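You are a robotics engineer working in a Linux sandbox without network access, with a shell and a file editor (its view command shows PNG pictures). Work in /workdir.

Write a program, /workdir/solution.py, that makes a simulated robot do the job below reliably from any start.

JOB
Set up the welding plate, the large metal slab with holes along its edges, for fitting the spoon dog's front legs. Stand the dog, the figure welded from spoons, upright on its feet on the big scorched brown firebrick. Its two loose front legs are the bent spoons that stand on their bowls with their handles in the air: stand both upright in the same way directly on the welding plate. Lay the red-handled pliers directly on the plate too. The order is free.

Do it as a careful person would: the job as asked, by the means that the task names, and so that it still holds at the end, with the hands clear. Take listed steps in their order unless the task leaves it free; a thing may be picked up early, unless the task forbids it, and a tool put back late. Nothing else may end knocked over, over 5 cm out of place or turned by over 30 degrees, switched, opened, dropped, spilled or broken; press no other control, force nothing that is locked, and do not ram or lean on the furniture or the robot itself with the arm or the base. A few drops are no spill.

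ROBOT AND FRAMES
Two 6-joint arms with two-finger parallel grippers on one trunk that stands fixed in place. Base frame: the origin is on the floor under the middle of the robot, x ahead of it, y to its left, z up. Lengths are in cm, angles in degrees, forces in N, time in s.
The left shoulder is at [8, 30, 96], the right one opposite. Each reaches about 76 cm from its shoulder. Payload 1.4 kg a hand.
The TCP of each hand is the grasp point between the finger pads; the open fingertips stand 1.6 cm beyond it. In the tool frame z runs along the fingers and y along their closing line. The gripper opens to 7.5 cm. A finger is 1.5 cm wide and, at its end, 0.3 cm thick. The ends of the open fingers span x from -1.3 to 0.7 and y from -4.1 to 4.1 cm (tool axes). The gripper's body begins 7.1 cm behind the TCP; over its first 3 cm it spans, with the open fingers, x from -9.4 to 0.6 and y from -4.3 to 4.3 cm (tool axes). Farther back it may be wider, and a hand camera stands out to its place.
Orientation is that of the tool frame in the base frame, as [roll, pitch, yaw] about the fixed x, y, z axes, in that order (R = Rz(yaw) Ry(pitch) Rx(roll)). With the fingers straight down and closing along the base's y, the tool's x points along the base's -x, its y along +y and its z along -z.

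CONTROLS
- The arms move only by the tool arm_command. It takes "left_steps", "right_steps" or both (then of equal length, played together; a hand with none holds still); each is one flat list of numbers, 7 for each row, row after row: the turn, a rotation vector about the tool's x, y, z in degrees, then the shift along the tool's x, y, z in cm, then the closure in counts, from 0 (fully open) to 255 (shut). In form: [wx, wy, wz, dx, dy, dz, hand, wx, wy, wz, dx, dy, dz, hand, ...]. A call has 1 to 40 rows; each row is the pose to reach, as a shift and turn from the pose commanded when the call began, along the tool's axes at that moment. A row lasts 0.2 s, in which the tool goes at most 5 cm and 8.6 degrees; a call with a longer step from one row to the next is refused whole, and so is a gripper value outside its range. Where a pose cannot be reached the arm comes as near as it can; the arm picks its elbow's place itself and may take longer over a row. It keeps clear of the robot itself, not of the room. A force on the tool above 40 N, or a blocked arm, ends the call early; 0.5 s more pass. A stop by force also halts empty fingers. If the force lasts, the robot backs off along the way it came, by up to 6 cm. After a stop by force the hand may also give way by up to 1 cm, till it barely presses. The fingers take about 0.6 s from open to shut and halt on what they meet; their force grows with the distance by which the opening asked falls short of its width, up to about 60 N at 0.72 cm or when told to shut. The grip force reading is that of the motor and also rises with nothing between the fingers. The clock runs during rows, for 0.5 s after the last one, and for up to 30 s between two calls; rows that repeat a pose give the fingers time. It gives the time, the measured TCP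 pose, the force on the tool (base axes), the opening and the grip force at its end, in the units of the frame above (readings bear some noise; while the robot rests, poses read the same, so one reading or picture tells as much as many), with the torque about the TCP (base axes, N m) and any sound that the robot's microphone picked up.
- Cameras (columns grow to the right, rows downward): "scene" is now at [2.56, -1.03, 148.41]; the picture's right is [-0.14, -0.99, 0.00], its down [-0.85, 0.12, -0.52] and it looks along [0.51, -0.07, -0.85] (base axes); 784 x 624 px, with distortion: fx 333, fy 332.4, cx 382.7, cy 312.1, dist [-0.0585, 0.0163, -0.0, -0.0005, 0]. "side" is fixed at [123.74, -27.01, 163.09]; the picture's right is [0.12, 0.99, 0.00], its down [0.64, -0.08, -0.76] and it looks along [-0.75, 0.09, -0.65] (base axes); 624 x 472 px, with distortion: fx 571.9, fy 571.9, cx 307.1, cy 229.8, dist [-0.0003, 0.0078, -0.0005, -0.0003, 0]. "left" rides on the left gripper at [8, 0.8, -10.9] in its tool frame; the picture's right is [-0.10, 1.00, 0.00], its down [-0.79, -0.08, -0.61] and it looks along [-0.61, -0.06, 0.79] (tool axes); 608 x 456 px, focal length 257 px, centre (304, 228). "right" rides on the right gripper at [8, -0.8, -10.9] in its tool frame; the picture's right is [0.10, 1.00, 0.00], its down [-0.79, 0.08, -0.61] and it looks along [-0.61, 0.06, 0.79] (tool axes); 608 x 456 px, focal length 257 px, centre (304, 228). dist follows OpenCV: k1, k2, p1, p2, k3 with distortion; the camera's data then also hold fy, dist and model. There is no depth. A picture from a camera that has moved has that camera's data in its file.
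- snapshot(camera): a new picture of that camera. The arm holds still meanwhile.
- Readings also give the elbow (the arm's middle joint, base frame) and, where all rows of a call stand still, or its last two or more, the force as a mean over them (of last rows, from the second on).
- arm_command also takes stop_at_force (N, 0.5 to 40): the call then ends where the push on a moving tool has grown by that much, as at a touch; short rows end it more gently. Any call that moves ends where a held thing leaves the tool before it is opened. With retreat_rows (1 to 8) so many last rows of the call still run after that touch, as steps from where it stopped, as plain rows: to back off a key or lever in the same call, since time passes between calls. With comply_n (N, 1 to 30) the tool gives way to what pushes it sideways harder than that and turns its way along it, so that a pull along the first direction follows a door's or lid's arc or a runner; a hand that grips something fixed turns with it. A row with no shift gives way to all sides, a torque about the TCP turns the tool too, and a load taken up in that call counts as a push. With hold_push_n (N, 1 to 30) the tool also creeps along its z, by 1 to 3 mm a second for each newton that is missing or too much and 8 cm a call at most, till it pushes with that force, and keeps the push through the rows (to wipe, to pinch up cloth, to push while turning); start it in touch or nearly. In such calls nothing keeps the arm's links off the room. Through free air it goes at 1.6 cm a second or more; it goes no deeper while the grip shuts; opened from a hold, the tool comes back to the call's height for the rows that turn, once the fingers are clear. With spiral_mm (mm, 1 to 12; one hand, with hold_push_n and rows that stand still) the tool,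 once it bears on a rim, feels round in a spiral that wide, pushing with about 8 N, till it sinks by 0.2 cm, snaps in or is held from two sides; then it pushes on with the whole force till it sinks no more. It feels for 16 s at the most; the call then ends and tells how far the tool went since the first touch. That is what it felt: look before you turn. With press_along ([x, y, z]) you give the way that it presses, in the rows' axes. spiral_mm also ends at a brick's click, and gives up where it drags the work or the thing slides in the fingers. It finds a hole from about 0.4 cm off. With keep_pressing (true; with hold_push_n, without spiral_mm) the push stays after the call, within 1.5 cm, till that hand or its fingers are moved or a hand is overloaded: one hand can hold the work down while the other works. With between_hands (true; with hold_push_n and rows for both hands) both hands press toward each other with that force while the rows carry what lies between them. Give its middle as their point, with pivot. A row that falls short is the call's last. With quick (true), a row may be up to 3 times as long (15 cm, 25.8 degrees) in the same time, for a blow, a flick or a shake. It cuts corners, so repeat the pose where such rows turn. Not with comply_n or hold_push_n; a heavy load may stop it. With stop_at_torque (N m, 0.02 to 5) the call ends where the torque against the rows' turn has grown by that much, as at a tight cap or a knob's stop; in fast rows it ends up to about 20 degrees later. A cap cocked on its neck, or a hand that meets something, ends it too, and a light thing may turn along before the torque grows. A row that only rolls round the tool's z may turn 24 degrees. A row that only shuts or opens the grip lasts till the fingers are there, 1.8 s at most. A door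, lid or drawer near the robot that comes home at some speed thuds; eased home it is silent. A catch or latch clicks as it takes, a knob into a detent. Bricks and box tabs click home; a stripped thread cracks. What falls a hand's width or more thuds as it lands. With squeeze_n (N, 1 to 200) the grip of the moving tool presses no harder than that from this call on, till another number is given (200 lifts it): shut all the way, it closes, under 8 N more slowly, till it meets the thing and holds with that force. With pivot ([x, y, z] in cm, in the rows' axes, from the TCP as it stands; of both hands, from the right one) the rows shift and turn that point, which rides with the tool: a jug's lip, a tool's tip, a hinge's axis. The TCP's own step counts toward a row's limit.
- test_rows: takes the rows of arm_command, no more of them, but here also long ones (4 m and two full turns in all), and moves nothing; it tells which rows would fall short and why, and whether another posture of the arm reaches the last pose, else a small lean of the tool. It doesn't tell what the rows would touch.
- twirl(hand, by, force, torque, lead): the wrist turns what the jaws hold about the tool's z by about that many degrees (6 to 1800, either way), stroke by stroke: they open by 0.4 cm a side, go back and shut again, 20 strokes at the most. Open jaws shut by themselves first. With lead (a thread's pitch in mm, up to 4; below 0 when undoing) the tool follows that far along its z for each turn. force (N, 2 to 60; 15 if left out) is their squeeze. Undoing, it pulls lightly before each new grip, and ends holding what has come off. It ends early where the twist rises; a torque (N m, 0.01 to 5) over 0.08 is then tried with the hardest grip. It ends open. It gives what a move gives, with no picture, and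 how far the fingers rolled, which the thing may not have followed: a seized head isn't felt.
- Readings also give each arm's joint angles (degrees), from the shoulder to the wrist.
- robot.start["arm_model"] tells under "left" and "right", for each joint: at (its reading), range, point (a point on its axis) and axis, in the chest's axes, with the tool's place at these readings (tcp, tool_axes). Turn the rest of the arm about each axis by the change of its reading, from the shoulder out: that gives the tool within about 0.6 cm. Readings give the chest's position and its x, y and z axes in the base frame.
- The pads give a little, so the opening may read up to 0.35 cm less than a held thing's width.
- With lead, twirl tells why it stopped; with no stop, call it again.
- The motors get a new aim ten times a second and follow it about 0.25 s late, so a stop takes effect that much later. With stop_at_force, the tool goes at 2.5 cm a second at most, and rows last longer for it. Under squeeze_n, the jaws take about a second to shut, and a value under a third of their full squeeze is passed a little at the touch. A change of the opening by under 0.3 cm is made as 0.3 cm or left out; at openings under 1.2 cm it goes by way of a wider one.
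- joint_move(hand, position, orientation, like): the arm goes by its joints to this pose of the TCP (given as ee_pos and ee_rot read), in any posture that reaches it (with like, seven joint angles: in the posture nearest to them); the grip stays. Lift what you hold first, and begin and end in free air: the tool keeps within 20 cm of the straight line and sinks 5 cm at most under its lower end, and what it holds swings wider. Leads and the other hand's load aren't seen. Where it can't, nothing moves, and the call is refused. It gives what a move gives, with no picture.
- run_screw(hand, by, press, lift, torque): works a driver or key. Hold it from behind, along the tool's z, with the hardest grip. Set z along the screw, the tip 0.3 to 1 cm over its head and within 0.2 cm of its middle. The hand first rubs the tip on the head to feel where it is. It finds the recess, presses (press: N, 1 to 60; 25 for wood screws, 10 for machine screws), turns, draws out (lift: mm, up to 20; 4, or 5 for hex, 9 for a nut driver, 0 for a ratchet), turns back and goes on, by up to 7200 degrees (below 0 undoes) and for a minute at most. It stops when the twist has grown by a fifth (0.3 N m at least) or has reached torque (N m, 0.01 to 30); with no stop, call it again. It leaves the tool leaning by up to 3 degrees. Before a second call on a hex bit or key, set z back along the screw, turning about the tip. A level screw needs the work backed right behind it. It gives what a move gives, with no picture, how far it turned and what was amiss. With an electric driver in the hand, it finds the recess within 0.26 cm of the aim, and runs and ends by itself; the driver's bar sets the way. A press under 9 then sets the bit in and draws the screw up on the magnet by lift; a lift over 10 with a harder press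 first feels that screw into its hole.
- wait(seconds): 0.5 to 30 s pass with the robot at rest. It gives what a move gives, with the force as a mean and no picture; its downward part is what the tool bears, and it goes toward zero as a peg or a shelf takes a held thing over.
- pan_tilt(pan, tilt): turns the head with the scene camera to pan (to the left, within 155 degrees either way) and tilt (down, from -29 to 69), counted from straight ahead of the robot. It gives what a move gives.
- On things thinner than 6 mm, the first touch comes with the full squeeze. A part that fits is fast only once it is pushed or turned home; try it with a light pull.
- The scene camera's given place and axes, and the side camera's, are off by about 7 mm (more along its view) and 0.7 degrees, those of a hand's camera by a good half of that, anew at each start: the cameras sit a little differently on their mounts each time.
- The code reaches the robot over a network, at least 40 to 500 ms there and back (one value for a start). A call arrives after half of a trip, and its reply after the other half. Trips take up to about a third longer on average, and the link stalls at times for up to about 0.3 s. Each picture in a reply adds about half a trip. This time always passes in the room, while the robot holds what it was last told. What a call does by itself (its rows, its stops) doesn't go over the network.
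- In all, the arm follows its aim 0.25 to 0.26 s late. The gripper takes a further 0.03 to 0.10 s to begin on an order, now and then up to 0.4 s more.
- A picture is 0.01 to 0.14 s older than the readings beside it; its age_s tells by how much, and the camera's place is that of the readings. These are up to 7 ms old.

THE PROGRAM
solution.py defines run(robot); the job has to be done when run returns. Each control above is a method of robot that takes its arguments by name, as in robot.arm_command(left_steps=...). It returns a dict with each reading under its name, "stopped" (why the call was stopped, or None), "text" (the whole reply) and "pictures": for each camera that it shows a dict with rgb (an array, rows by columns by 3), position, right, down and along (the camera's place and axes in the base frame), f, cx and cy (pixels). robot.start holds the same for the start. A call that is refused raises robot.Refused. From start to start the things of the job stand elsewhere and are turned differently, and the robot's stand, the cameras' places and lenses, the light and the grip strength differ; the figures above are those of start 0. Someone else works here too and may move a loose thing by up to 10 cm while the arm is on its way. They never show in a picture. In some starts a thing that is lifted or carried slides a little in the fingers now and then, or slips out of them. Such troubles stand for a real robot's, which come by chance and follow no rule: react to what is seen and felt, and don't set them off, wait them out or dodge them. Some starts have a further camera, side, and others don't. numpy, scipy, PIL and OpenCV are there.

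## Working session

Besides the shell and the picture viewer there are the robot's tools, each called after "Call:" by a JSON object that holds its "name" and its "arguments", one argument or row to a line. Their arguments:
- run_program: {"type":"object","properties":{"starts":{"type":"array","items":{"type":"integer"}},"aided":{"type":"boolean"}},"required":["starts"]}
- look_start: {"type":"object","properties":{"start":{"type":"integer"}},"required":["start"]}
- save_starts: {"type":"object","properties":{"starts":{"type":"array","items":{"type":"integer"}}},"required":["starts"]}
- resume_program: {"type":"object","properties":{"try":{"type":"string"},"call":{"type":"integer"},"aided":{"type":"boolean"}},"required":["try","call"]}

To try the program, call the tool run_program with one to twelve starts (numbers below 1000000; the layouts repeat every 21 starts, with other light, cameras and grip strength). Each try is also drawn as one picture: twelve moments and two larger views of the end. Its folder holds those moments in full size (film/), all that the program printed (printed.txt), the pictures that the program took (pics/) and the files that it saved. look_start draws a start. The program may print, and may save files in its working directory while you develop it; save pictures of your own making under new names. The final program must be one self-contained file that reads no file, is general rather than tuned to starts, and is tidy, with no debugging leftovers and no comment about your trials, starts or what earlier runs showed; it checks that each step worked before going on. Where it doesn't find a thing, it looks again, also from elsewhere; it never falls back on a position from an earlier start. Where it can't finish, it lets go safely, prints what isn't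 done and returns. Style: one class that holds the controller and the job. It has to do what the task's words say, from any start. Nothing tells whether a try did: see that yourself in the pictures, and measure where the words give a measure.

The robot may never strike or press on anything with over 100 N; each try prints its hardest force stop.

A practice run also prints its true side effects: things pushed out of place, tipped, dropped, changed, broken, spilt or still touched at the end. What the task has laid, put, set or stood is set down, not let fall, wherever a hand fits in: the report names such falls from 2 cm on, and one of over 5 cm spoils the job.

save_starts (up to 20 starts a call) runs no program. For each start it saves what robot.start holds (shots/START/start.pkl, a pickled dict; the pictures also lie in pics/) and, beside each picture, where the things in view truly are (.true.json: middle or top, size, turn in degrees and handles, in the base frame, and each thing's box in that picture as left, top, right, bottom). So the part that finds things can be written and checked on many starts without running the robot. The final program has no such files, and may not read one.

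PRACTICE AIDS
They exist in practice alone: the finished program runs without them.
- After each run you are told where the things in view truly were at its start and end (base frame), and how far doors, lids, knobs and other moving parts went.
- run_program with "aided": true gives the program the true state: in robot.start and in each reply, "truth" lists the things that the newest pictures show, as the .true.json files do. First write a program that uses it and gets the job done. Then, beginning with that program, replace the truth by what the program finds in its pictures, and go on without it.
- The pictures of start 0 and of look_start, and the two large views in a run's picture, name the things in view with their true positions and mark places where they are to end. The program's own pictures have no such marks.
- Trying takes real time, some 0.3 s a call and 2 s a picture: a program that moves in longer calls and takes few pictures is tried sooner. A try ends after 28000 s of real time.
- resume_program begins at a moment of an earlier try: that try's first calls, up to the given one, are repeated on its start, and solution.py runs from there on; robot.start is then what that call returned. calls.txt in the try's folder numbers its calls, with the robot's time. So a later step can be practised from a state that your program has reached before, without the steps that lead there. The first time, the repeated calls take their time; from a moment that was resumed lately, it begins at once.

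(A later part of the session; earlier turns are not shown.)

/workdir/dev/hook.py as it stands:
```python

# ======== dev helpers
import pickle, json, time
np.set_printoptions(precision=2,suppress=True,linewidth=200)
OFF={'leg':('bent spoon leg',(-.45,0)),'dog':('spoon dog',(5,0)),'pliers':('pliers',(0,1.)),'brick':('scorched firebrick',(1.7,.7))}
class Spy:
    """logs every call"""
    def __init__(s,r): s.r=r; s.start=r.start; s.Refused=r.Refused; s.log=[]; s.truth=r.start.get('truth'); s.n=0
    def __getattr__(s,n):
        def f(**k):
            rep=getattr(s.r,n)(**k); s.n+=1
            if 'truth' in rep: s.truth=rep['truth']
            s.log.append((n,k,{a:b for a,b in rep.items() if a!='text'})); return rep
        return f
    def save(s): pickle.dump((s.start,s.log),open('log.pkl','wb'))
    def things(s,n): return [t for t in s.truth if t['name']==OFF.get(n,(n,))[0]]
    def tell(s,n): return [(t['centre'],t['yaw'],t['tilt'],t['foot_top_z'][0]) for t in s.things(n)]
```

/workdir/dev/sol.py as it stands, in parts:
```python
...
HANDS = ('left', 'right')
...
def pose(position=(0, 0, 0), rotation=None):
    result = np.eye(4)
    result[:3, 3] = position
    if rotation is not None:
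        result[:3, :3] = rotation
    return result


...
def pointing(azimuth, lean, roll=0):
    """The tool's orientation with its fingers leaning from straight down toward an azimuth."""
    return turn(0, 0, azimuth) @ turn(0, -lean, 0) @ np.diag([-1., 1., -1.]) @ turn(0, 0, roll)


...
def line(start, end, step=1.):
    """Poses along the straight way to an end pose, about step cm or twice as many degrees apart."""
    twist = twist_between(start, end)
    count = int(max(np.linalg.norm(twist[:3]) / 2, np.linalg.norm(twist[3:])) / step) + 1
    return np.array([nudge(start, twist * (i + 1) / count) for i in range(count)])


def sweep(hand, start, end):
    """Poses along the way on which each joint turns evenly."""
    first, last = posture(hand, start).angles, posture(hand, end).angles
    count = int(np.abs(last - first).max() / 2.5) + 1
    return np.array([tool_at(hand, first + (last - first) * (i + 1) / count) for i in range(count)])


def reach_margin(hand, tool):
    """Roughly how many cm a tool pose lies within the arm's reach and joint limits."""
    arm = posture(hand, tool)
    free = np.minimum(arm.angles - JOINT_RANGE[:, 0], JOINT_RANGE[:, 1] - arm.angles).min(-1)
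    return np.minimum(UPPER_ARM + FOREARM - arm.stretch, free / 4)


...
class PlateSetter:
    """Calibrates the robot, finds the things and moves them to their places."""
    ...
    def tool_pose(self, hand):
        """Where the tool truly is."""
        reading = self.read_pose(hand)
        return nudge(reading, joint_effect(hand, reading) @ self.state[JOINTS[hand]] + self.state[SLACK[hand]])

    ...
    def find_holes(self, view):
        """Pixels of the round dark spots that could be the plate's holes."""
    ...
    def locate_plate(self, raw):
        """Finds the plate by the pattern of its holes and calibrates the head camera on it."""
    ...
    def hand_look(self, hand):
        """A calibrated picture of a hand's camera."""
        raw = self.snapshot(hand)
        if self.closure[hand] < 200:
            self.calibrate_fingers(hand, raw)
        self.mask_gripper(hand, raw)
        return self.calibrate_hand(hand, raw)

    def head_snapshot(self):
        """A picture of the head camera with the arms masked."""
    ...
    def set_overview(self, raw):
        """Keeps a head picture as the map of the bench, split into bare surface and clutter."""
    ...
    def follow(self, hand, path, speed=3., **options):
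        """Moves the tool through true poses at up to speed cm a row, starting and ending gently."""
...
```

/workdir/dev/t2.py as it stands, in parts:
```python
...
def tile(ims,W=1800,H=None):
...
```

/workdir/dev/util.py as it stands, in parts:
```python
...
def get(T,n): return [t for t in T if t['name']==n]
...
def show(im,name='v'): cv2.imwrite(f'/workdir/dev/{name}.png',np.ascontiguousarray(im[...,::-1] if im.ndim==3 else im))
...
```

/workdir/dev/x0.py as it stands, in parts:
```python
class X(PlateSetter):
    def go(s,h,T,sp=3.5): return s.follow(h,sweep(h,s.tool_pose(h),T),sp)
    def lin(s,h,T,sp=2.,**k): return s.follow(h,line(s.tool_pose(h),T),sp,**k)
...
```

Call:
{"name": "run_program", "arguments": {
  "starts": [1,9,11,12,17,20,27,34],
  "aided": true
}}

```text
start 1: the program ran to its end; ended at 20 s after 16 calls; force stops 0; side effects: none; picture: runs/010_start1/film.png
truly, at the start (base frame, cm): spoon dog middle [58.6, -32.2, 96.2], turned -152.0 degrees; scorched firebrick middle [56.9, -13.2, 88.5], turned -90.0 degrees; bent spoon leg middle [51.9, 5.4, 91.1], turned 99.0 degrees; welding plate middle [53.8, -35.3, 86.0], turned -90.0 degrees; bent spoon leg middle [50.3, 15.8, 91.1], turned -156.0 degrees; pliers middle [58.2, 13.9, 85.8], turned -90.0 degrees; teaspoon middle [46.5, 31.0, 85.4], turned -90.0 degrees; teaspoon middle [54.9, 28.5, 85.4], turned -93.0 degrees; spoon handle middle [49.1, 42.5, 85.4], turned to 0.0 degrees (shut 0.0, open 90.0); spoon handle middle [54.2, 41.5, 85.4], turned to 0.0 degrees (shut 0.0, open 90.0); teaspoon middle [59.7, 28.0, 85.4], turned -86.0 degrees; steel shim middle [43.6, -11.0, 87.3], turned -98.0 degrees; spoon handle middle [59.8, 41.5, 85.4], turned to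 0.0 degrees (shut 0.0, open 90.0); spoon handle offcut middle [45.4, -10.5, 87.5], turned -112.0 degrees; tablespoon middle [49.0, 53.4, 85.5], turned -89.0 degrees; top bench drawer middle [58.0, 20.2, 71.5], slid to 0.0 (shut 0.0, open 38.0)
truly, at the end (base frame, cm): spoon dog middle [58.6, -32.2, 96.2], turned -152.0 degrees; scorched firebrick middle [56.9, -13.2, 88.5], turned -90.0 degrees; bent spoon leg middle [51.9, 5.4, 91.1], turned 99.0 degrees; welding plate middle [53.8, -35.3, 86.0], turned -90.0 degrees; bent spoon leg middle [50.3, 15.8, 91.1], turned -156.0 degrees; pliers middle [58.2, 13.9, 85.8], turned -90.0 degrees; teaspoon middle [46.5, 31.0, 85.4], turned -90.0 degrees; spoon handle middle [49.1, 42.5, 85.4], turned to 0.0 degrees (shut 0.0, open 90.0); teaspoon middle [54.9, 28.5, 85.4], turned -93.0 degrees; spoon handle middle [54.2, 41.5, 85.4], turned to 0.0 degrees (shut 0.0, open 90.0); steel shim middle [43.6, -11.0, 87.3], turned -98.0 degrees; teaspoon middle [59.7, 28.0, 85.4], turned -86.0 degrees; tablespoon middle [49.0, 53.4, 85.5], turned -89.0 degrees; spoon handle offcut middle [45.4, -10.5, 87.5], turned -112.0 degrees; spoon handle middle [59.8, 41.5, 85.4], turned to 0.0 degrees (shut 0.0, open 90.0); tablespoon middle [54.6, 52.4, 85.5], turned -92.0 degrees
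truly, parts that move: spoon handle turns from 0 (shut) to 90 (open) degrees: 0 at the start, 0 to 0 on the way, 0 at the end; spoon handle turns from 0 (shut) to 90 (open) degrees: 0 at the start, 0 to 0 on the way, 0 at the end; spoon handle turns from 0 (shut) to 90 (open) degrees: 0 at the start, 0 to 0 on the way, 0 at the end; top bench drawer slides from 0 (shut) to 380 (open) mm: 0 at the start, 0 to 0 on the way, 0 at the end; earth clamp lever turns from 0 (shut) to 22 (open) degrees: -1 at the start, -1 to -1 on the way, -1 at the end
X..XX.X

start 9: the program ran to its end; ended at 24 s after 16 calls; force stops 0; side effects: none; picture: runs/010_start9/film.png
truly, at the start (base frame, cm): spoon dog middle [53.6, -22.2, 96.2], turned -152.0 degrees; scorched firebrick middle [51.9, -3.2, 88.5], turned -90.0 degrees; bent spoon leg middle [45.0, 17.2, 91.1], turned -26.0 degrees; welding plate middle [48.8, -25.3, 86.0], turned -90.0 degrees; bent spoon leg middle [42.9, 26.7, 91.1], turned -80.0 degrees; pliers middle [53.2, 23.9, 85.8], turned -90.0 degrees; teaspoon middle [41.5, 41.0, 85.4], turned -90.0 degrees; earth clamp middle [36.3, 9.6, 86.2], turned -90.0 degrees; earth clamp lever middle [36.3, 10.0, 89.8], turned to -1.0 degrees (shut 0.0, open 22.0); teaspoon middle [49.9, 38.5, 85.4], turned -93.0 degrees; steel shim middle [38.6, -1.0, 87.3], turned -98.0 degrees; teaspoon middle [54.7, 38.0, 85.4], turned -86.0 degrees; spoon handle offcut middle [40.4, -0.5, 87.5], turned -112.0 degrees; spoon handle middle [44.1, 52.5, 85.4], turned to 0.0 degrees (shut 0.0, open 90.0); top bench drawer middle [53.0, 30.2, 71.5], slid to 0.0 (shut 0.0, open 38.0); spoon handle middle [49.2, 51.5, 85.4], turned to 0.0 degrees (shut 0.0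, open 90.0)
truly, at the end (base frame, cm): spoon dog middle [53.6, -22.2, 96.2], turned -152.0 degrees; scorched firebrick middle [51.9, -3.2, 88.5], turned -90.0 degrees; bent spoon leg middle [45.0, 17.2, 91.1], turned -26.0 degrees; welding plate middle [48.8, -25.3, 86.0], turned -90.0 degrees; bent spoon leg middle [42.9, 26.7, 91.1], turned -80.0 degrees; pliers middle [53.2, 23.9, 85.8], turned -90.0 degrees; earth clamp lever middle [36.3, 10.0, 89.8], turned to -1.0 degrees (shut 0.0, open 22.0); earth clamp middle [36.3, 9.6, 86.2], turned -90.0 degrees; teaspoon middle [41.5, 41.0, 85.4], turned -90.0 degrees; steel shim middle [38.6, -1.0, 87.3], turned -98.0 degrees; spoon handle offcut middle [40.4, -0.5, 87.5], turned -112.0 degrees; teaspoon middle [49.9, 38.5, 85.4], turned -93.0 degrees; spoon handle middle [44.1, 52.5, 85.4], turned to 0.0 degrees (shut 0.0, open 90.0); teaspoon middle [54.7, 38.0, 85.4], turned -86.0 degrees; spoon handle middle [49.2, 51.5, 85.4], turned to 0.0 degrees (shut 0.0, open 90.0); spoon handle middle [54.8, 51.5, 85.4], turned to 0.0 degrees (shut 0.0, open 90.0)
truly, parts that move: earth clamp lever turns from 0 (shut) to 22 (open) degrees: -1 at the start, -1 to -1 on the way, -1 at the end; spoon handle turns from 0 (shut) to 90 (open) degrees: 0 at the start, 0 to 0 on the way, 0 at the end; top bench drawer slides from 0 (shut) to 380 (open) mm: 0 at the start, 0 to 0 on the way, 0 at the end; spoon handle turns from 0 (shut) to 90 (open) degrees: 0 at the start, 0 to 0 on the way, 0 at the end; spoon handle turns from 0 (shut) to 90 (open) degrees: 0 at the start, 0 to 0 on the way, 0 at the end
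..XX.XX

start 11: the program ran to its end; ended at 14 s after 16 calls; force stops 0; side effects: none; picture: runs/010_start11/film.png
truly, at the start (base frame, cm): spoon dog middle [63.6, -22.2, 96.2], turned -152.0 degrees; scorched firebrick middle [61.9, -3.2, 88.5], turned -90.0 degrees; bent spoon leg middle [54.9, 16.8, 91.1], turned 36.0 degrees; welding plate middle [58.8, -25.3, 86.0], turned -90.0 degrees; bent spoon leg middle [54.9, 25.4, 91.1], turned 165.0 degrees; pliers middle [63.2, 23.9, 85.8], turned -90.0 degrees; teaspoon middle [51.5, 41.0, 85.4], turned -90.0 degrees; earth clamp middle [46.3, 9.6, 86.2], turned -90.0 degrees; earth clamp lever middle [46.3, 10.0, 89.8], turned to -1.0 degrees (shut 0.0, open 22.0); teaspoon middle [59.9, 38.5, 85.4], turned -93.0 degrees; teaspoon middle [64.7, 38.0, 85.4], turned -86.0 degrees; spoon handle middle [54.1, 52.5, 85.4], turned to 0.0 degrees (shut 0.0, open 90.0); top bench drawer middle [63.0, 30.2, 71.5], slid to 0.0 (shut 0.0, open 38.0); spoon handle middle [59.2, 51.5, 85.4], turned to 0.0 degrees (shut 0.0, open 90.0); steel shim middle [48.6, -1.0, 87.3], turned -98.0 degrees; spoon handle offcut middle [50.4, -0.5, 87.5], turned -112.0 degrees
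truly, at the end (base frame, cm): spoon dog middle [63.6, -22.2, 96.2], turned -152.0 degrees; scorched firebrick middle [61.9, -3.2, 88.5], turned -90.0 degrees; bent spoon leg middle [54.9, 16.8, 91.1], turned 36.0 degrees; welding plate middle [58.8, -25.3, 86.0], turned -90.0 degrees; bent spoon leg middle [54.9, 25.4, 91.1], turned 165.0 degrees; pliers middle [63.2, 23.9, 85.8], turned -90.0 degrees; teaspoon middle [51.5, 41.0, 85.4], turned -90.0 degrees; earth clamp lever middle [46.3, 10.0, 89.8], turned to -1.0 degrees (shut 0.0, open 22.0); earth clamp middle [46.3, 9.6, 86.2], turned -90.0 degrees; teaspoon middle [59.9, 38.5, 85.4], turned -93.0 degrees; spoon handle middle [54.1, 52.5, 85.4], turned to 0.0 degrees (shut 0.0, open 90.0); teaspoon middle [64.7, 38.0, 85.4], turned -86.0 degrees; spoon handle middle [59.2, 51.5, 85.4], turned to 0.0 degrees (shut 0.0, open 90.0); steel shim middle [48.6, -1.0, 87.3], turned -98.0 degrees; spoon handle offcut middle [50.4, -0.5, 87.5], turned -112.0 degrees; top bench drawer middle [63.0, 30.2, 71.5], slid to 0.0 (shut 0.0, open 38.0)
truly, parts that move: earth clamp lever turns from 0 (shut) to 22 (open) degrees: -1 at the start, -1 to -1 on the way, -1 at the end; spoon handle turns from 0 (shut) to 90 (open) degrees: 0 at the start, 0 to 0 on the way, 0 at the end; top bench drawer slides from 0 (shut) to 380 (open) mm: 0 at the start, 0 to 0 on the way, 0 at the end; spoon handle turns from 0 (shut) to 90 (open) degrees: 0 at the start, 0 to 0 on the way, 0 at the end; spoon handle turns from 0 (shut) to 90 (open) degrees: 0 at the start, 0 to 0 on the way, 0 at the end
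X.XXXXX

start 12: the program ran to its end; ended at 19 s after 16 calls; force stops 0; side effects: none; picture: runs/010_start12/film.png
truly, at the start (base frame, cm): spoon dog middle [58.6, -27.2, 96.2], turned -152.0 degrees; scorched firebrick middle [56.9, -8.2, 88.5], turned -90.0 degrees; bent spoon leg middle [52.6, 14.5, 91.1], turned -110.0 degrees; welding plate middle [53.8, -30.3, 86.0], turned -90.0 degrees; bent spoon leg middle [46.5, 24.2, 91.1], turned -2.0 degrees; pliers middle [58.2, 18.9, 85.8], turned -90.0 degrees; teaspoon middle [46.5, 36.0, 85.4], turned -90.0 degrees; teaspoon middle [54.9, 33.5, 85.4], turned -93.0 degrees; spoon handle middle [49.1, 47.5, 85.4], turned to 0.0 degrees (shut 0.0, open 90.0); earth clamp middle [41.3, 4.6, 86.2], turned -90.0 degrees; earth clamp lever middle [41.3, 5.0, 89.8], turned to -1.0 degrees (shut 0.0, open 22.0); steel shim middle [43.6, -6.0, 87.3], turned -98.0 degrees; spoon handle offcut middle [45.4, -5.5, 87.5], turned -112.0 degrees; spoon handle middle [54.2, 46.5, 85.4], turned to 0.0 degrees (shut 0.0, open 90.0); teaspoon middle [59.7, 33.0, 85.4], turned -86.0 degrees; top bench drawer middle [58.0, 25.2, 71.5], slid to 0.0 (shut 0.0, open 38.0)
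truly, at the end (base frame, cm): spoon dog middle [58.6, -27.2, 96.2], turned -152.0 degrees; scorched firebrick middle [56.9, -8.2, 88.5], turned -90.0 degrees; bent spoon leg middle [52.6, 14.5, 91.1], turned -110.0 degrees; welding plate middle [53.8, -30.3, 86.0], turned -90.0 degrees; bent spoon leg middle [46.5, 24.2, 91.1], turned -2.0 degrees; pliers middle [58.2, 18.9, 85.8], turned -90.0 degrees; teaspoon middle [46.5, 36.0, 85.4], turned -90.0 degrees; earth clamp lever middle [41.3, 5.0, 89.8], turned to -1.0 degrees (shut 0.0, open 22.0); steel shim middle [43.6, -6.0, 87.3], turned -98.0 degrees; spoon handle offcut middle [45.4, -5.5, 87.5], turned -112.0 degrees; earth clamp middle [41.3, 4.6, 86.2], turned -90.0 degrees; teaspoon middle [54.9, 33.5, 85.4], turned -93.0 degrees; spoon handle middle [49.1, 47.5, 85.4], turned to 0.0 degrees (shut 0.0, open 90.0); spoon handle middle [54.2, 46.5, 85.4], turned to 0.0 degrees (shut 0.0, open 90.0); teaspoon middle [59.7, 33.0, 85.4], turned -86.0 degrees; tablespoon middle [49.0, 58.4, 85.5], turned -89.0 degrees
truly, parts that move: spoon handle turns from 0 (shut) to 90 (open) degrees: 0 at the start, 0 to 0 on the way, 0 at the end; earth clamp lever turns from 0 (shut) to 22 (open) degrees: -1 at the start, -1 to -1 on the way, -1 at the end; spoon handle turns from 0 (shut) to 90 (open) degrees: 0 at the start, 0 to 0 on the way, 0 at the end; top bench drawer slides from 0 (shut) to 380 (open) mm: 0 at the start, 0 to 0 on the way, 0 at the end
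XXXXXXX

start 17: the program ran to its end; ended at 17 s after 16 calls; force stops 0; side effects: none; picture: runs/010_start17/film.png
truly, at the start (base frame, cm): spoon dog middle [58.6, -32.2, 96.2], turned -152.0 degrees; scorched firebrick middle [56.9, -13.2, 88.5], turned -90.0 degrees; bent spoon leg middle [50.9, 5.8, 91.1], turned 74.0 degrees; welding plate middle [53.8, -35.3, 86.0], turned -90.0 degrees; bent spoon leg middle [49.5, 15.4, 91.1], turned -177.0 degrees; pliers middle [58.2, 13.9, 85.8], turned -90.0 degrees; teaspoon middle [46.5, 31.0, 85.4], turned -90.0 degrees; teaspoon middle [54.9, 28.5, 85.4], turned -93.0 degrees; spoon handle middle [49.1, 42.5, 85.4], turned to 0.0 degrees (shut 0.0, open 90.0); spoon handle middle [54.2, 41.5, 85.4], turned to 0.0 degrees (shut 0.0, open 90.0); teaspoon middle [59.7, 28.0, 85.4], turned -86.0 degrees; steel shim middle [43.6, -11.0, 87.3], turned -98.0 degrees; spoon handle offcut middle [45.4, -10.5, 87.5], turned -112.0 degrees; tablespoon middle [49.0, 53.4, 85.5], turned -89.0 degrees; top bench drawer middle [58.0, 20.2, 71.5], slid to 0.0 (shut 0.0, open 38.0); tablespoon middle [54.6, 52.4, 85.5], turned -92.0 degrees
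truly, at the end (base frame, cm): spoon dog middle [58.6, -32.2, 96.2], turned -152.0 degrees; scorched firebrick middle [56.9, -13.2, 88.5], turned -90.0 degrees; bent spoon leg middle [50.9, 5.8, 91.1], turned 74.0 degrees; welding plate middle [53.8, -35.3, 86.0], turned -90.0 degrees; bent spoon leg middle [49.5, 15.4, 91.1], turned -177.0 degrees; pliers middle [58.2, 13.9, 85.8], turned -90.0 degrees; teaspoon middle [46.5, 31.0, 85.4], turned -90.0 degrees; spoon handle middle [49.1, 42.5, 85.4], turned to 0.0 degrees (shut 0.0, open 90.0); teaspoon middle [54.9, 28.5, 85.4], turned -93.0 degrees; spoon handle middle [54.2, 41.5, 85.4], turned to 0.0 degrees (shut 0.0, open 90.0); teaspoon middle [59.7, 28.0, 85.4], turned -86.0 degrees; steel shim middle [43.6, -11.0, 87.3], turned -98.0 degrees; spoon handle offcut middle [45.4, -10.5, 87.5], turned -112.0 degrees; tablespoon middle [49.0, 53.4, 85.5], turned -89.0 degrees; earth clamp lever middle [41.3, 0.0, 89.8], turned to -1.0 degrees (shut 0.0, open 22.0); earth clamp middle [41.3, -0.4, 86.2], turned -90.0 degrees
truly, parts that move: spoon handle turns from 0 (shut) to 90 (open) degrees: 0 at the start, 0 to 0 on the way, 0 at the end; spoon handle turns from 0 (shut) to 90 (open) degrees: 0 at the start, 0 to 0 on the way, 0 at the end; top bench drawer slides from 0 (shut) to 380 (open) mm: 0 at the start, 0 to 0 on the way, 0 at the end; earth clamp lever turns from 0 (shut) to 22 (open) degrees: -1 at the start, -1 to -1 on the way, -1 at the end; spoon handle turns from 0 (shut) to 90 (open) degrees: 0 at the start, 0 to 0 on the way, 0 at the end
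X..XX.X

start 20: the program ran to its end; ended at 16 s after 16 calls; force stops 0; side effects: none; picture: runs/010_start20/film.png
truly, at the start (base frame, cm): spoon dog middle [53.6, -32.2, 96.2], turned -152.0 degrees; scorched firebrick middle [51.9, -13.2, 88.5], turned -90.0 degrees; bent spoon leg middle [46.7, 6.8, 91.1], turned 79.0 degrees; welding plate middle [48.8, -35.3, 86.0], turned -90.0 degrees; bent spoon leg middle [42.9, 16.7, 91.1], turned -80.0 degrees; pliers middle [53.2, 13.9, 85.8], turned -90.0 degrees; teaspoon middle [41.5, 31.0, 85.4], turned -90.0 degrees; teaspoon middle [49.9, 28.5, 85.4], turned -93.0 degrees; spoon handle middle [44.1, 42.5, 85.4], turned to 0.0 degrees (shut 0.0, open 90.0); teaspoon middle [54.7, 28.0, 85.4], turned -86.0 degrees; spoon handle middle [49.2, 41.5, 85.4], turned to 0.0 degrees (shut 0.0, open 90.0); spoon handle middle [54.8, 41.5, 85.4], turned to 0.0 degrees (shut 0.0, open 90.0); steel shim middle [38.6, -11.0, 87.3], turned -98.0 degrees; spoon handle offcut middle [40.4, -10.5, 87.5], turned -112.0 degrees; top bench drawer middle [53.0, 20.2, 71.5], slid to 0.0 (shut 0.0, open 38.0); tablespoon middle [44.0, 53.4, 85.5], turned -89.0 degrees
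truly, at the end (base frame, cm): spoon dog middle [53.6, -32.2, 96.2], turned -152.0 degrees; scorched firebrick middle [51.9, -13.2, 88.5], turned -90.0 degrees; bent spoon leg middle [46.7, 6.8, 91.1], turned 79.0 degrees; welding plate middle [48.8, -35.3, 86.0], turned -90.0 degrees; bent spoon leg middle [42.9, 16.7, 91.1], turned -80.0 degrees; pliers middle [53.2, 13.9, 85.8], turned -90.0 degrees; teaspoon middle [41.5, 31.0, 85.4], turned -90.0 degrees; spoon handle middle [44.1, 42.5, 85.4], turned to 0.0 degrees (shut 0.0, open 90.0); teaspoon middle [49.9, 28.5, 85.4], turned -93.0 degrees; spoon handle middle [49.2, 41.5, 85.4], turned to 0.0 degrees (shut 0.0, open 90.0); teaspoon middle [54.7, 28.0, 85.4], turned -86.0 degrees; steel shim middle [38.6, -11.0, 87.3], turned -98.0 degrees; spoon handle middle [54.8, 41.5, 85.4], turned to 0.0 degrees (shut 0.0, open 90.0); spoon handle offcut middle [40.4, -10.5, 87.5], turned -112.0 degrees; tablespoon middle [44.0, 53.4, 85.5], turned -89.0 degrees; tablespoon middle [49.6, 52.4, 85.5], turned -92.0 degrees
truly, parts that move: spoon handle turns from 0 (shut) to 90 (open) degrees: 0 at the start, 0 to 0 on the way, 0 at the end; spoon handle turns from 0 (shut) to 90 (open) degrees: 0 at the start, 0 to 0 on the way, 0 at the end; spoon handle turns from 0 (shut) to 90 (open) degrees: 0 at the start, 0 to 0 on the way, 0 at the end; top bench drawer slides from 0 (shut) to 380 (open) mm: 0 at the start, 0 to 0 on the way, 0 at the end; earth clamp lever turns from 0 (shut) to 22 (open) degrees: -1 at the start, -1 to -1 on the way, -1 at the end
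X.....X

start 27: the program ran to its end; ended at 14 s after 16 calls; force stops 0; side effects: none; picture: runs/010_start27/film.png
truly, at the start (base frame, cm): spoon dog middle [58.6, -22.2, 96.2], turned -152.0 degrees; scorched firebrick middle [56.9, -3.2, 88.5], turned -90.0 degrees; bent spoon leg middle [48.9, 16.6, 91.1], turned 25.0 degrees; welding plate middle [53.8, -25.3, 86.0], turned -90.0 degrees; bent spoon leg middle [46.0, 28.1, 91.1], turned 62.0 degrees; pliers middle [58.2, 23.9, 85.8], turned -90.0 degrees; teaspoon middle [46.5, 41.0, 85.4], turned -90.0 degrees; earth clamp middle [41.3, 9.6, 86.2], turned -90.0 degrees; earth clamp lever middle [41.3, 10.0, 89.8], turned to -1.0 degrees (shut 0.0, open 22.0); teaspoon middle [54.9, 38.5, 85.4], turned -93.0 degrees; spoon handle middle [49.1, 52.5, 85.4], turned to 0.0 degrees (shut 0.0, open 90.0); teaspoon middle [59.7, 38.0, 85.4], turned -86.0 degrees; steel shim middle [43.6, -1.0, 87.3], turned -98.0 degrees; spoon handle middle [54.2, 51.5, 85.4], turned to 0.0 degrees (shut 0.0, open 90.0); top bench drawer middle [58.0, 30.2, 71.5], slid to 0.0 (shut 0.0, open 38.0); spoon handle offcut middle [45.4, -0.5, 87.5], turned -112.0 degrees
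truly, at the end (base frame, cm): spoon dog middle [58.6, -22.2, 96.2], turned -152.0 degrees; scorched firebrick middle [56.9, -3.2, 88.5], turned -90.0 degrees; bent spoon leg middle [48.9, 16.6, 91.1], turned 25.0 degrees; welding plate middle [53.8, -25.3, 86.0], turned -90.0 degrees; bent spoon leg middle [46.0, 28.1, 91.1], turned 62.0 degrees; pliers middle [58.2, 23.9, 85.8], turned -90.0 degrees; earth clamp lever middle [41.3, 10.0, 89.8], turned to -1.0 degrees (shut 0.0, open 22.0); teaspoon middle [46.5, 41.0, 85.4], turned -90.0 degrees; earth clamp middle [41.3, 9.6, 86.2], turned -90.0 degrees; teaspoon middle [54.9, 38.5, 85.4], turned -93.0 degrees; steel shim middle [43.6, -1.0, 87.3], turned -98.0 degrees; spoon handle offcut middle [45.4, -0.5, 87.5], turned -112.0 degrees; spoon handle middle [49.1, 52.5, 85.4], turned to 0.0 degrees (shut 0.0, open 90.0); teaspoon middle [59.7, 38.0, 85.4], turned -86.0 degrees; spoon handle middle [54.2, 51.5, 85.4], turned to 0.0 degrees (shut 0.0, open 90.0); white firebrick middle [58.9, -51.1, 88.4], turned -90.0 degrees
truly, parts that move: earth clamp lever turns from 0 (shut) to 22 (open) degrees: -1 at the start, -1 to -1 on the way, -1 at the end; spoon handle turns from 0 (shut) to 90 (open) degrees: 0 at the start, 0 to 0 on the way, 0 at the end; spoon handle turns from 0 (shut) to 90 (open) degrees: 0 at the start, 0 to 0 on the way, 0 at the end; top bench drawer slides from 0 (shut) to 380 (open) mm: 0 at the start, 0 to 0 on the way, 0 at the end
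XXXXXXX

start 34: the program ran to its end; ended at 17 s after 16 calls; force stops 0; side effects: none; picture: runs/010_start34/film.png
truly, at the start (base frame, cm): spoon dog middle [63.6, -27.2, 96.2], turned -152.0 degrees; scorched firebrick middle [61.9, -8.2, 88.5], turned -90.0 degrees; bent spoon leg middle [55.3, 11.9, 91.1], turned 55.0 degrees; welding plate middle [58.8, -30.3, 86.0], turned -90.0 degrees; bent spoon leg middle [52.9, 21.7, 91.1], turned -80.0 degrees; pliers middle [63.2, 18.9, 85.8], turned -90.0 degrees; teaspoon middle [51.5, 36.0, 85.4], turned -90.0 degrees; teaspoon middle [59.9, 33.5, 85.4], turned -93.0 degrees; spoon handle middle [54.1, 47.5, 85.4], turned to 0.0 degrees (shut 0.0, open 90.0); teaspoon middle [64.7, 33.0, 85.4], turned -86.0 degrees; spoon handle middle [59.2, 46.5, 85.4], turned to 0.0 degrees (shut 0.0, open 90.0); earth clamp middle [46.3, 4.6, 86.2], turned -90.0 degrees; earth clamp lever middle [46.3, 5.0, 89.8], turned to -1.0 degrees (shut 0.0, open 22.0); top bench drawer middle [63.0, 25.2, 71.5], slid to 0.0 (shut 0.0, open 38.0); steel shim middle [48.6, -6.0, 87.3], turned -98.0 degrees; spoon handle middle [64.8, 46.5, 85.4], turned to 0.0 degrees (shut 0.0, open 90.0)
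truly, at the end (base frame, cm): spoon dog middle [63.6, -27.2, 96.2], turned -152.0 degrees; scorched firebrick middle [61.9, -8.2, 88.5], turned -90.0 degrees; bent spoon leg middle [55.3, 11.9, 91.1], turned 55.0 degrees; welding plate middle [58.8, -30.3, 86.0], turned -90.0 degrees; bent spoon leg middle [52.9, 21.7, 91.1], turned -80.0 degrees; pliers middle [63.2, 18.9, 85.8], turned -90.0 degrees; teaspoon middle [51.5, 36.0, 85.4], turned -90.0 degrees; spoon handle middle [54.1, 47.5, 85.4], turned to 0.0 degrees (shut 0.0, open 90.0); earth clamp lever middle [46.3, 5.0, 89.8], turned to -1.0 degrees (shut 0.0, open 22.0); teaspoon middle [59.9, 33.5, 85.4], turned -93.0 degrees; earth clamp middle [46.3, 4.6, 86.2], turned -90.0 degrees; spoon handle middle [59.2, 46.5, 85.4], turned to 0.0 degrees (shut 0.0, open 90.0); teaspoon middle [64.7, 33.0, 85.4], turned -86.0 degrees; steel shim middle [48.6, -6.0, 87.3], turned -98.0 degrees; spoon handle offcut middle [50.4, -5.5, 87.5], turned -112.0 degrees; tablespoon middle [54.0, 58.4, 85.5], turned -89.0 degrees
truly, parts that move: spoon handle turns from 0 (shut) to 90 (open) degrees: 0 at the start, 0 to 0 on the way, 0 at the end; spoon handle turns from 0 (shut) to 90 (open) degrees: 0 at the start, 0 to 0 on the way, 0 at the end; earth clamp lever turns from 0 (shut) to 22 (open) degrees: -1 at the start, -1 to -1 on the way, -1 at the end; top bench drawer slides from 0 (shut) to 380 (open) mm: 0 at the start, 0 to 0 on the way, 0 at the end; spoon handle turns from 0 (shut) to 90 (open) degrees: 0 at the start, 0 to 0 on the way, 0 at the end
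XXXXXXX
```

```bash
cd /workdir/dev; export OMP_NUM_THREADS=1 OPENBLAS_NUM_THREADS=1; cat > r1.py <<'E'
import sys,pickle,time,glob
from util import show,truth,get,start
from sol import *
from t2 import draw,tile,true_frames,in_est
np.set_printoptions(precision=2,suppress=True,linewidth=200)
class Fake:
    def __init__(s,st): s.start=st
    def snapshot(s,camera): return s.next
def shots(d):
    """yields (j, camera) with j's readings set as at that snapshot"""
    st,L=pickle.load(open(d+'/log.pkl','rb')); r=Fake(st); j=PlateSetter(r); j.truth=st.get('truth')
    for n,k,rep in L:
        if 'truth' in rep: j.truth=rep['truth']
        if n=='snapshot':
            r.next=rep; yield j,k['camera']
        else:
            j.readings=rep
            for h in HANDS:
                if h+'_steps' in k: j.closure[h]=k[h+'_steps'][-1]
RUNS=sorted(glob.glob('../runs/010_*'))
if __name__=='__main__':
    ims=[]
    for d in RUNS:
        j,c=next(shots(d)); raw=j.head_snapshot(); px=j.find_holes(raw); ok=j.locate_plate(raw)
        im=raw.rgb.copy(); im[raw.hidden>0,1]=np.minimum(im[raw.hidden>0,1],190)+60
        for p in px: cv2.circle(im,tuple(map(int,p)),7,(255,0,0),1)
        ims.append(im[130:420,110:710]); print(d,len(px),ok)
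    show(tile(ims[:6],1200))
E
python3 r1.py
```

```text
../runs/010_start1 4 False
../runs/010_start11 4 False
../runs/010_start12 4 False
../runs/010_start17 4 False
../runs/010_start20 4 False
../runs/010_start27 4 False
../runs/010_start34 4 False
../runs/010_start9 5 True
```

View /workdir/dev/v.png

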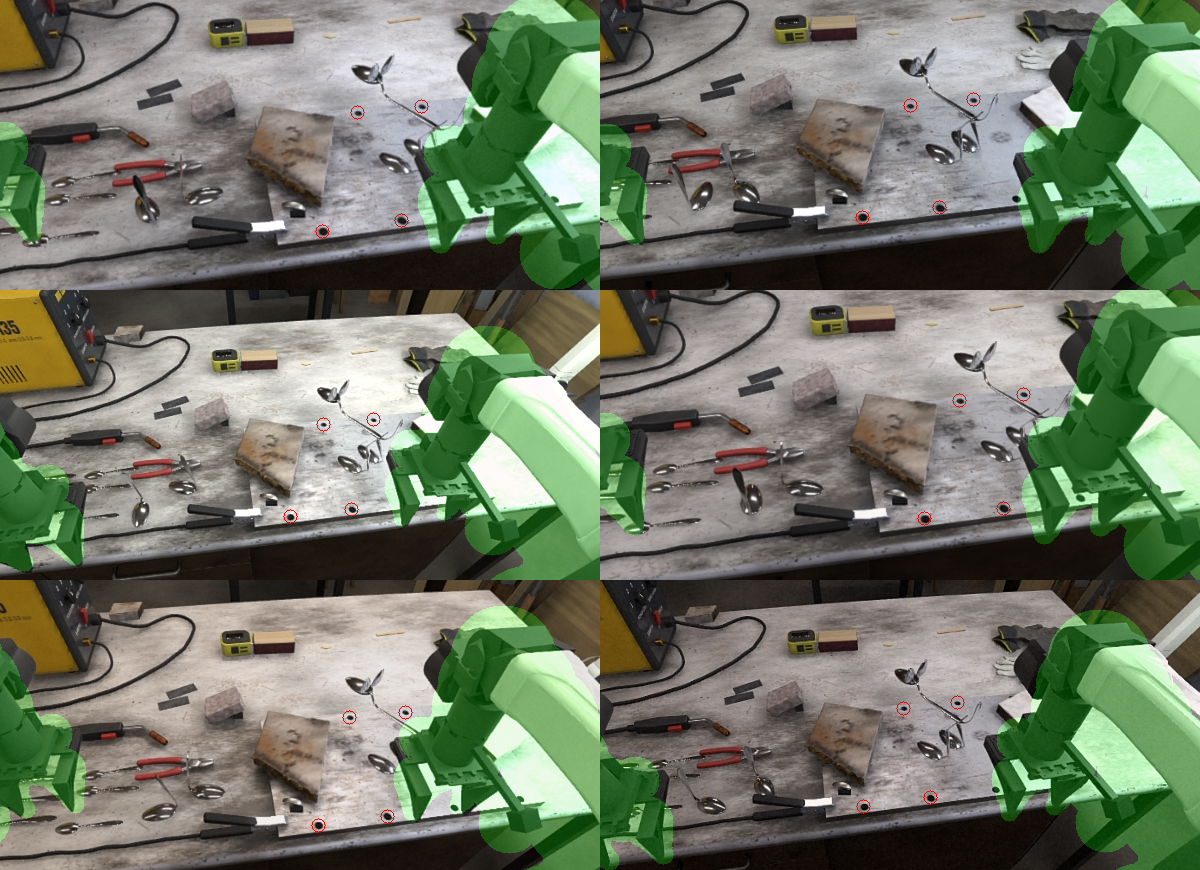

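```bash
cd /workdir/dev; python3 -c "
import pickle
st,L=pickle.load(open('../runs/010_start12/log.pkl','rb'))
for n,k,r in L:
    if 'left_ee_pos' in r: print(n,[(a,len(b)//7) for a,b in k.items() if 'steps' in a],r['time_s'],r['left_ee_pos'],r['right_ee_pos'],r['stopped'],list(k.values())[0][-7:] if n=='arm_command' else '')
" | cut -c1-260
```

```text
arm_command [('left_steps', 13)] 2.0 [26.97, 30.07, 103.53] [30.66, -29.81, 88.44] None [5.846106968659271, -23.886284842224676, 24.19284783978896, -5.416997295715866, 6.048362588546574, -21.27506639950272, 0.0]
arm_command [('right_steps', 13)] 4.1 [26.99, 30.06, 103.54] [26.62, -29.83, 103.38] None [-3.891139800498494, -24.39435358979861, -19.159793054114548, -5.319268803773962, -14.077594693513582, -22.631288232102207, 0.0]
pan_tilt [] 5.6 [26.99, 30.06, 103.54] [26.63, -29.81, 103.4] None 
arm_command [('left_steps', 11)] 8.0 [26.72, 29.5, 103.28] [26.64, -29.81, 103.41] None [-5.742064980052057, 4.971402213674166, -13.86257115135976, -5.816436006718263, -10.030456920855983, 3.8156265718926363, 0.0]
arm_command [('left_steps', 13)] 9.9 [26.33, 29.52, 102.93] [26.64, -29.81, 103.42] None [14.80995553403824, -9.686774748180502, 31.76005213614424, -5.675445568656457, -9.153484819256455, 1.001515480685569, 0.0]
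arm_command [('left_steps', 15)] 11.9 [26.11, 29.53, 102.86] [26.65, -29.81, 103.42] None [-9.237879341171073, 4.949114212339536, -17.74580110610063, 17.146428199521715, 11.313708498710355, -9.899494936317339, 0.0]
arm_command [('right_steps', 11)] 13.1 [26.11, 29.53, 102.86] [26.03, -27.77, 102.76] None [7.656077945182364, 4.949114212053926, 18.483407210479232, -5.423007709881226, 10.592271162705977, 2.528790025245513, 0.0]
arm_command [('right_steps', 13)] 15.2 [26.1, 29.53, 102.85] [25.05, -27.31, 102.02] None [-14.8099555340505, -9.686774748146265, -31.760052136209605, -1.8793852416402217, 15.999999999702197, 0.684040286705212, 0.0]
arm_command [('right_steps', 16)] 17.2 [26.1, 29.53, 102.85] [24.89, -27.3, 101.98] None [6.928417374424461, 4.9714022139271306, 13.309365944909587, 16.746115336580694, -20.64195149435202, -9.66837419719242, 0.0]
```

```bash
cd /workdir; python3 - <<'E'
p='dev/hook.py'; t=open(p).read()
t=t.replace("{a:b for a,b in rep.items() if a!='text'}","rep"); open(p,'w').write(t)
E
cat > dev/x1.py <<'E'
REST={'left':pose((36,36,110),pointing(-25,25)),'right':pose((36,-44,111),pointing(20,25))}
LOOKS={'left':[pose((38,24,109),pointing(-10,20)),pose((42,14,110),pointing(-45,30))],'right':[pose((38,-32,111),pointing(0,22)),pose((40,-16,111),pointing(35,30))]}
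def run(robot):
    r=Spy(robot); s=X(r)
    for h in HANDS:
        T=s.tool_pose(h); up=pose((-6,0,6))@T; top=pose((27,36 if h=='left' else -36,105),pointing(0,25))
        P=np.concatenate([line(T,up),sweep(h,up,top),sweep(h,top,REST[h])]); s.follow(h,P,3.5)
    r.pan_tilt(pan=-8,tilt=52); raw=s.head_snapshot(); ok=s.locate_plate(raw); s.set_overview(raw); out=[ok]
    for h in HANDS:
        for T in LOOKS[h]:
            s.go(h,T); out.append(s.hand_look(h)[1])
        s.go(h,REST[h])
    for h in HANDS: out.append(s.hand_look(h)[1])
    print(''.join('.' if o else 'X' for o in out)); s.lin('left',pose((36,36,125),pointing(-25,25))); r.save()
E
cat dev/sol.py dev/hook.py dev/x0.py dev/x1.py > solution.py; cd dev; python3 -c "
from sol import *
exec(open('x1.py').read())
for h in HANDS:
  print([round(float(reach_margin(h,T)),1) for T in [REST[h],*LOOKS[h],pose((27,36 if h=='left' else -36,105),pointing(0,25))]], [round(float(reach_margin(h,pose((x,30 if h=='left' else -30,94.5),pointing(0,0)))),1) for x in (24.5,33.5)])
print(reach_margin('left',pose((36,36,125),pointing(-25,25))))"
```

```text
[1.1, 1.5, 2.9, 4.2] [5.0, 4.9]
[-0.6, 0.9, 3.1, 4.2] [5.0, 4.9]
-8.591888975249848
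```

```bash
cd /workdir; python3 - <<'E'
p='dev/x1.py'; t=open(p).read()
t=t.replace("pose((36,36,110),pointing(-25,25))","pose((36,37,109),pointing(-25,32))").replace("pose((36,-44,111),pointing(20,25))","pose((36,-45,109),pointing(20,34))")
t=t.replace("pose((38,24,109),pointing(-10,20))","pose((38,24,108),pointing(-10,25))").replace("pose((38,-32,111),pointing(0,22))","pose((38,-32,110),pointing(0,30))").replace("pointing(35,30)","pointing(35,33)")
open(p,'w').write(t)
E
cat dev/sol.py dev/hook.py dev/x0.py dev/x1.py > solution.py; rm -rf runs/010_*; cd dev; python3 -c "
from sol import *
exec(open('x1.py').read())
for h in HANDS:
  print([round(float(reach_margin(h,T)),1) for T in [REST[h],*LOOKS[h]]])"
```

```text
[3.2, 3.8, 2.9]
[2.6, 4.2, 4.3]
```

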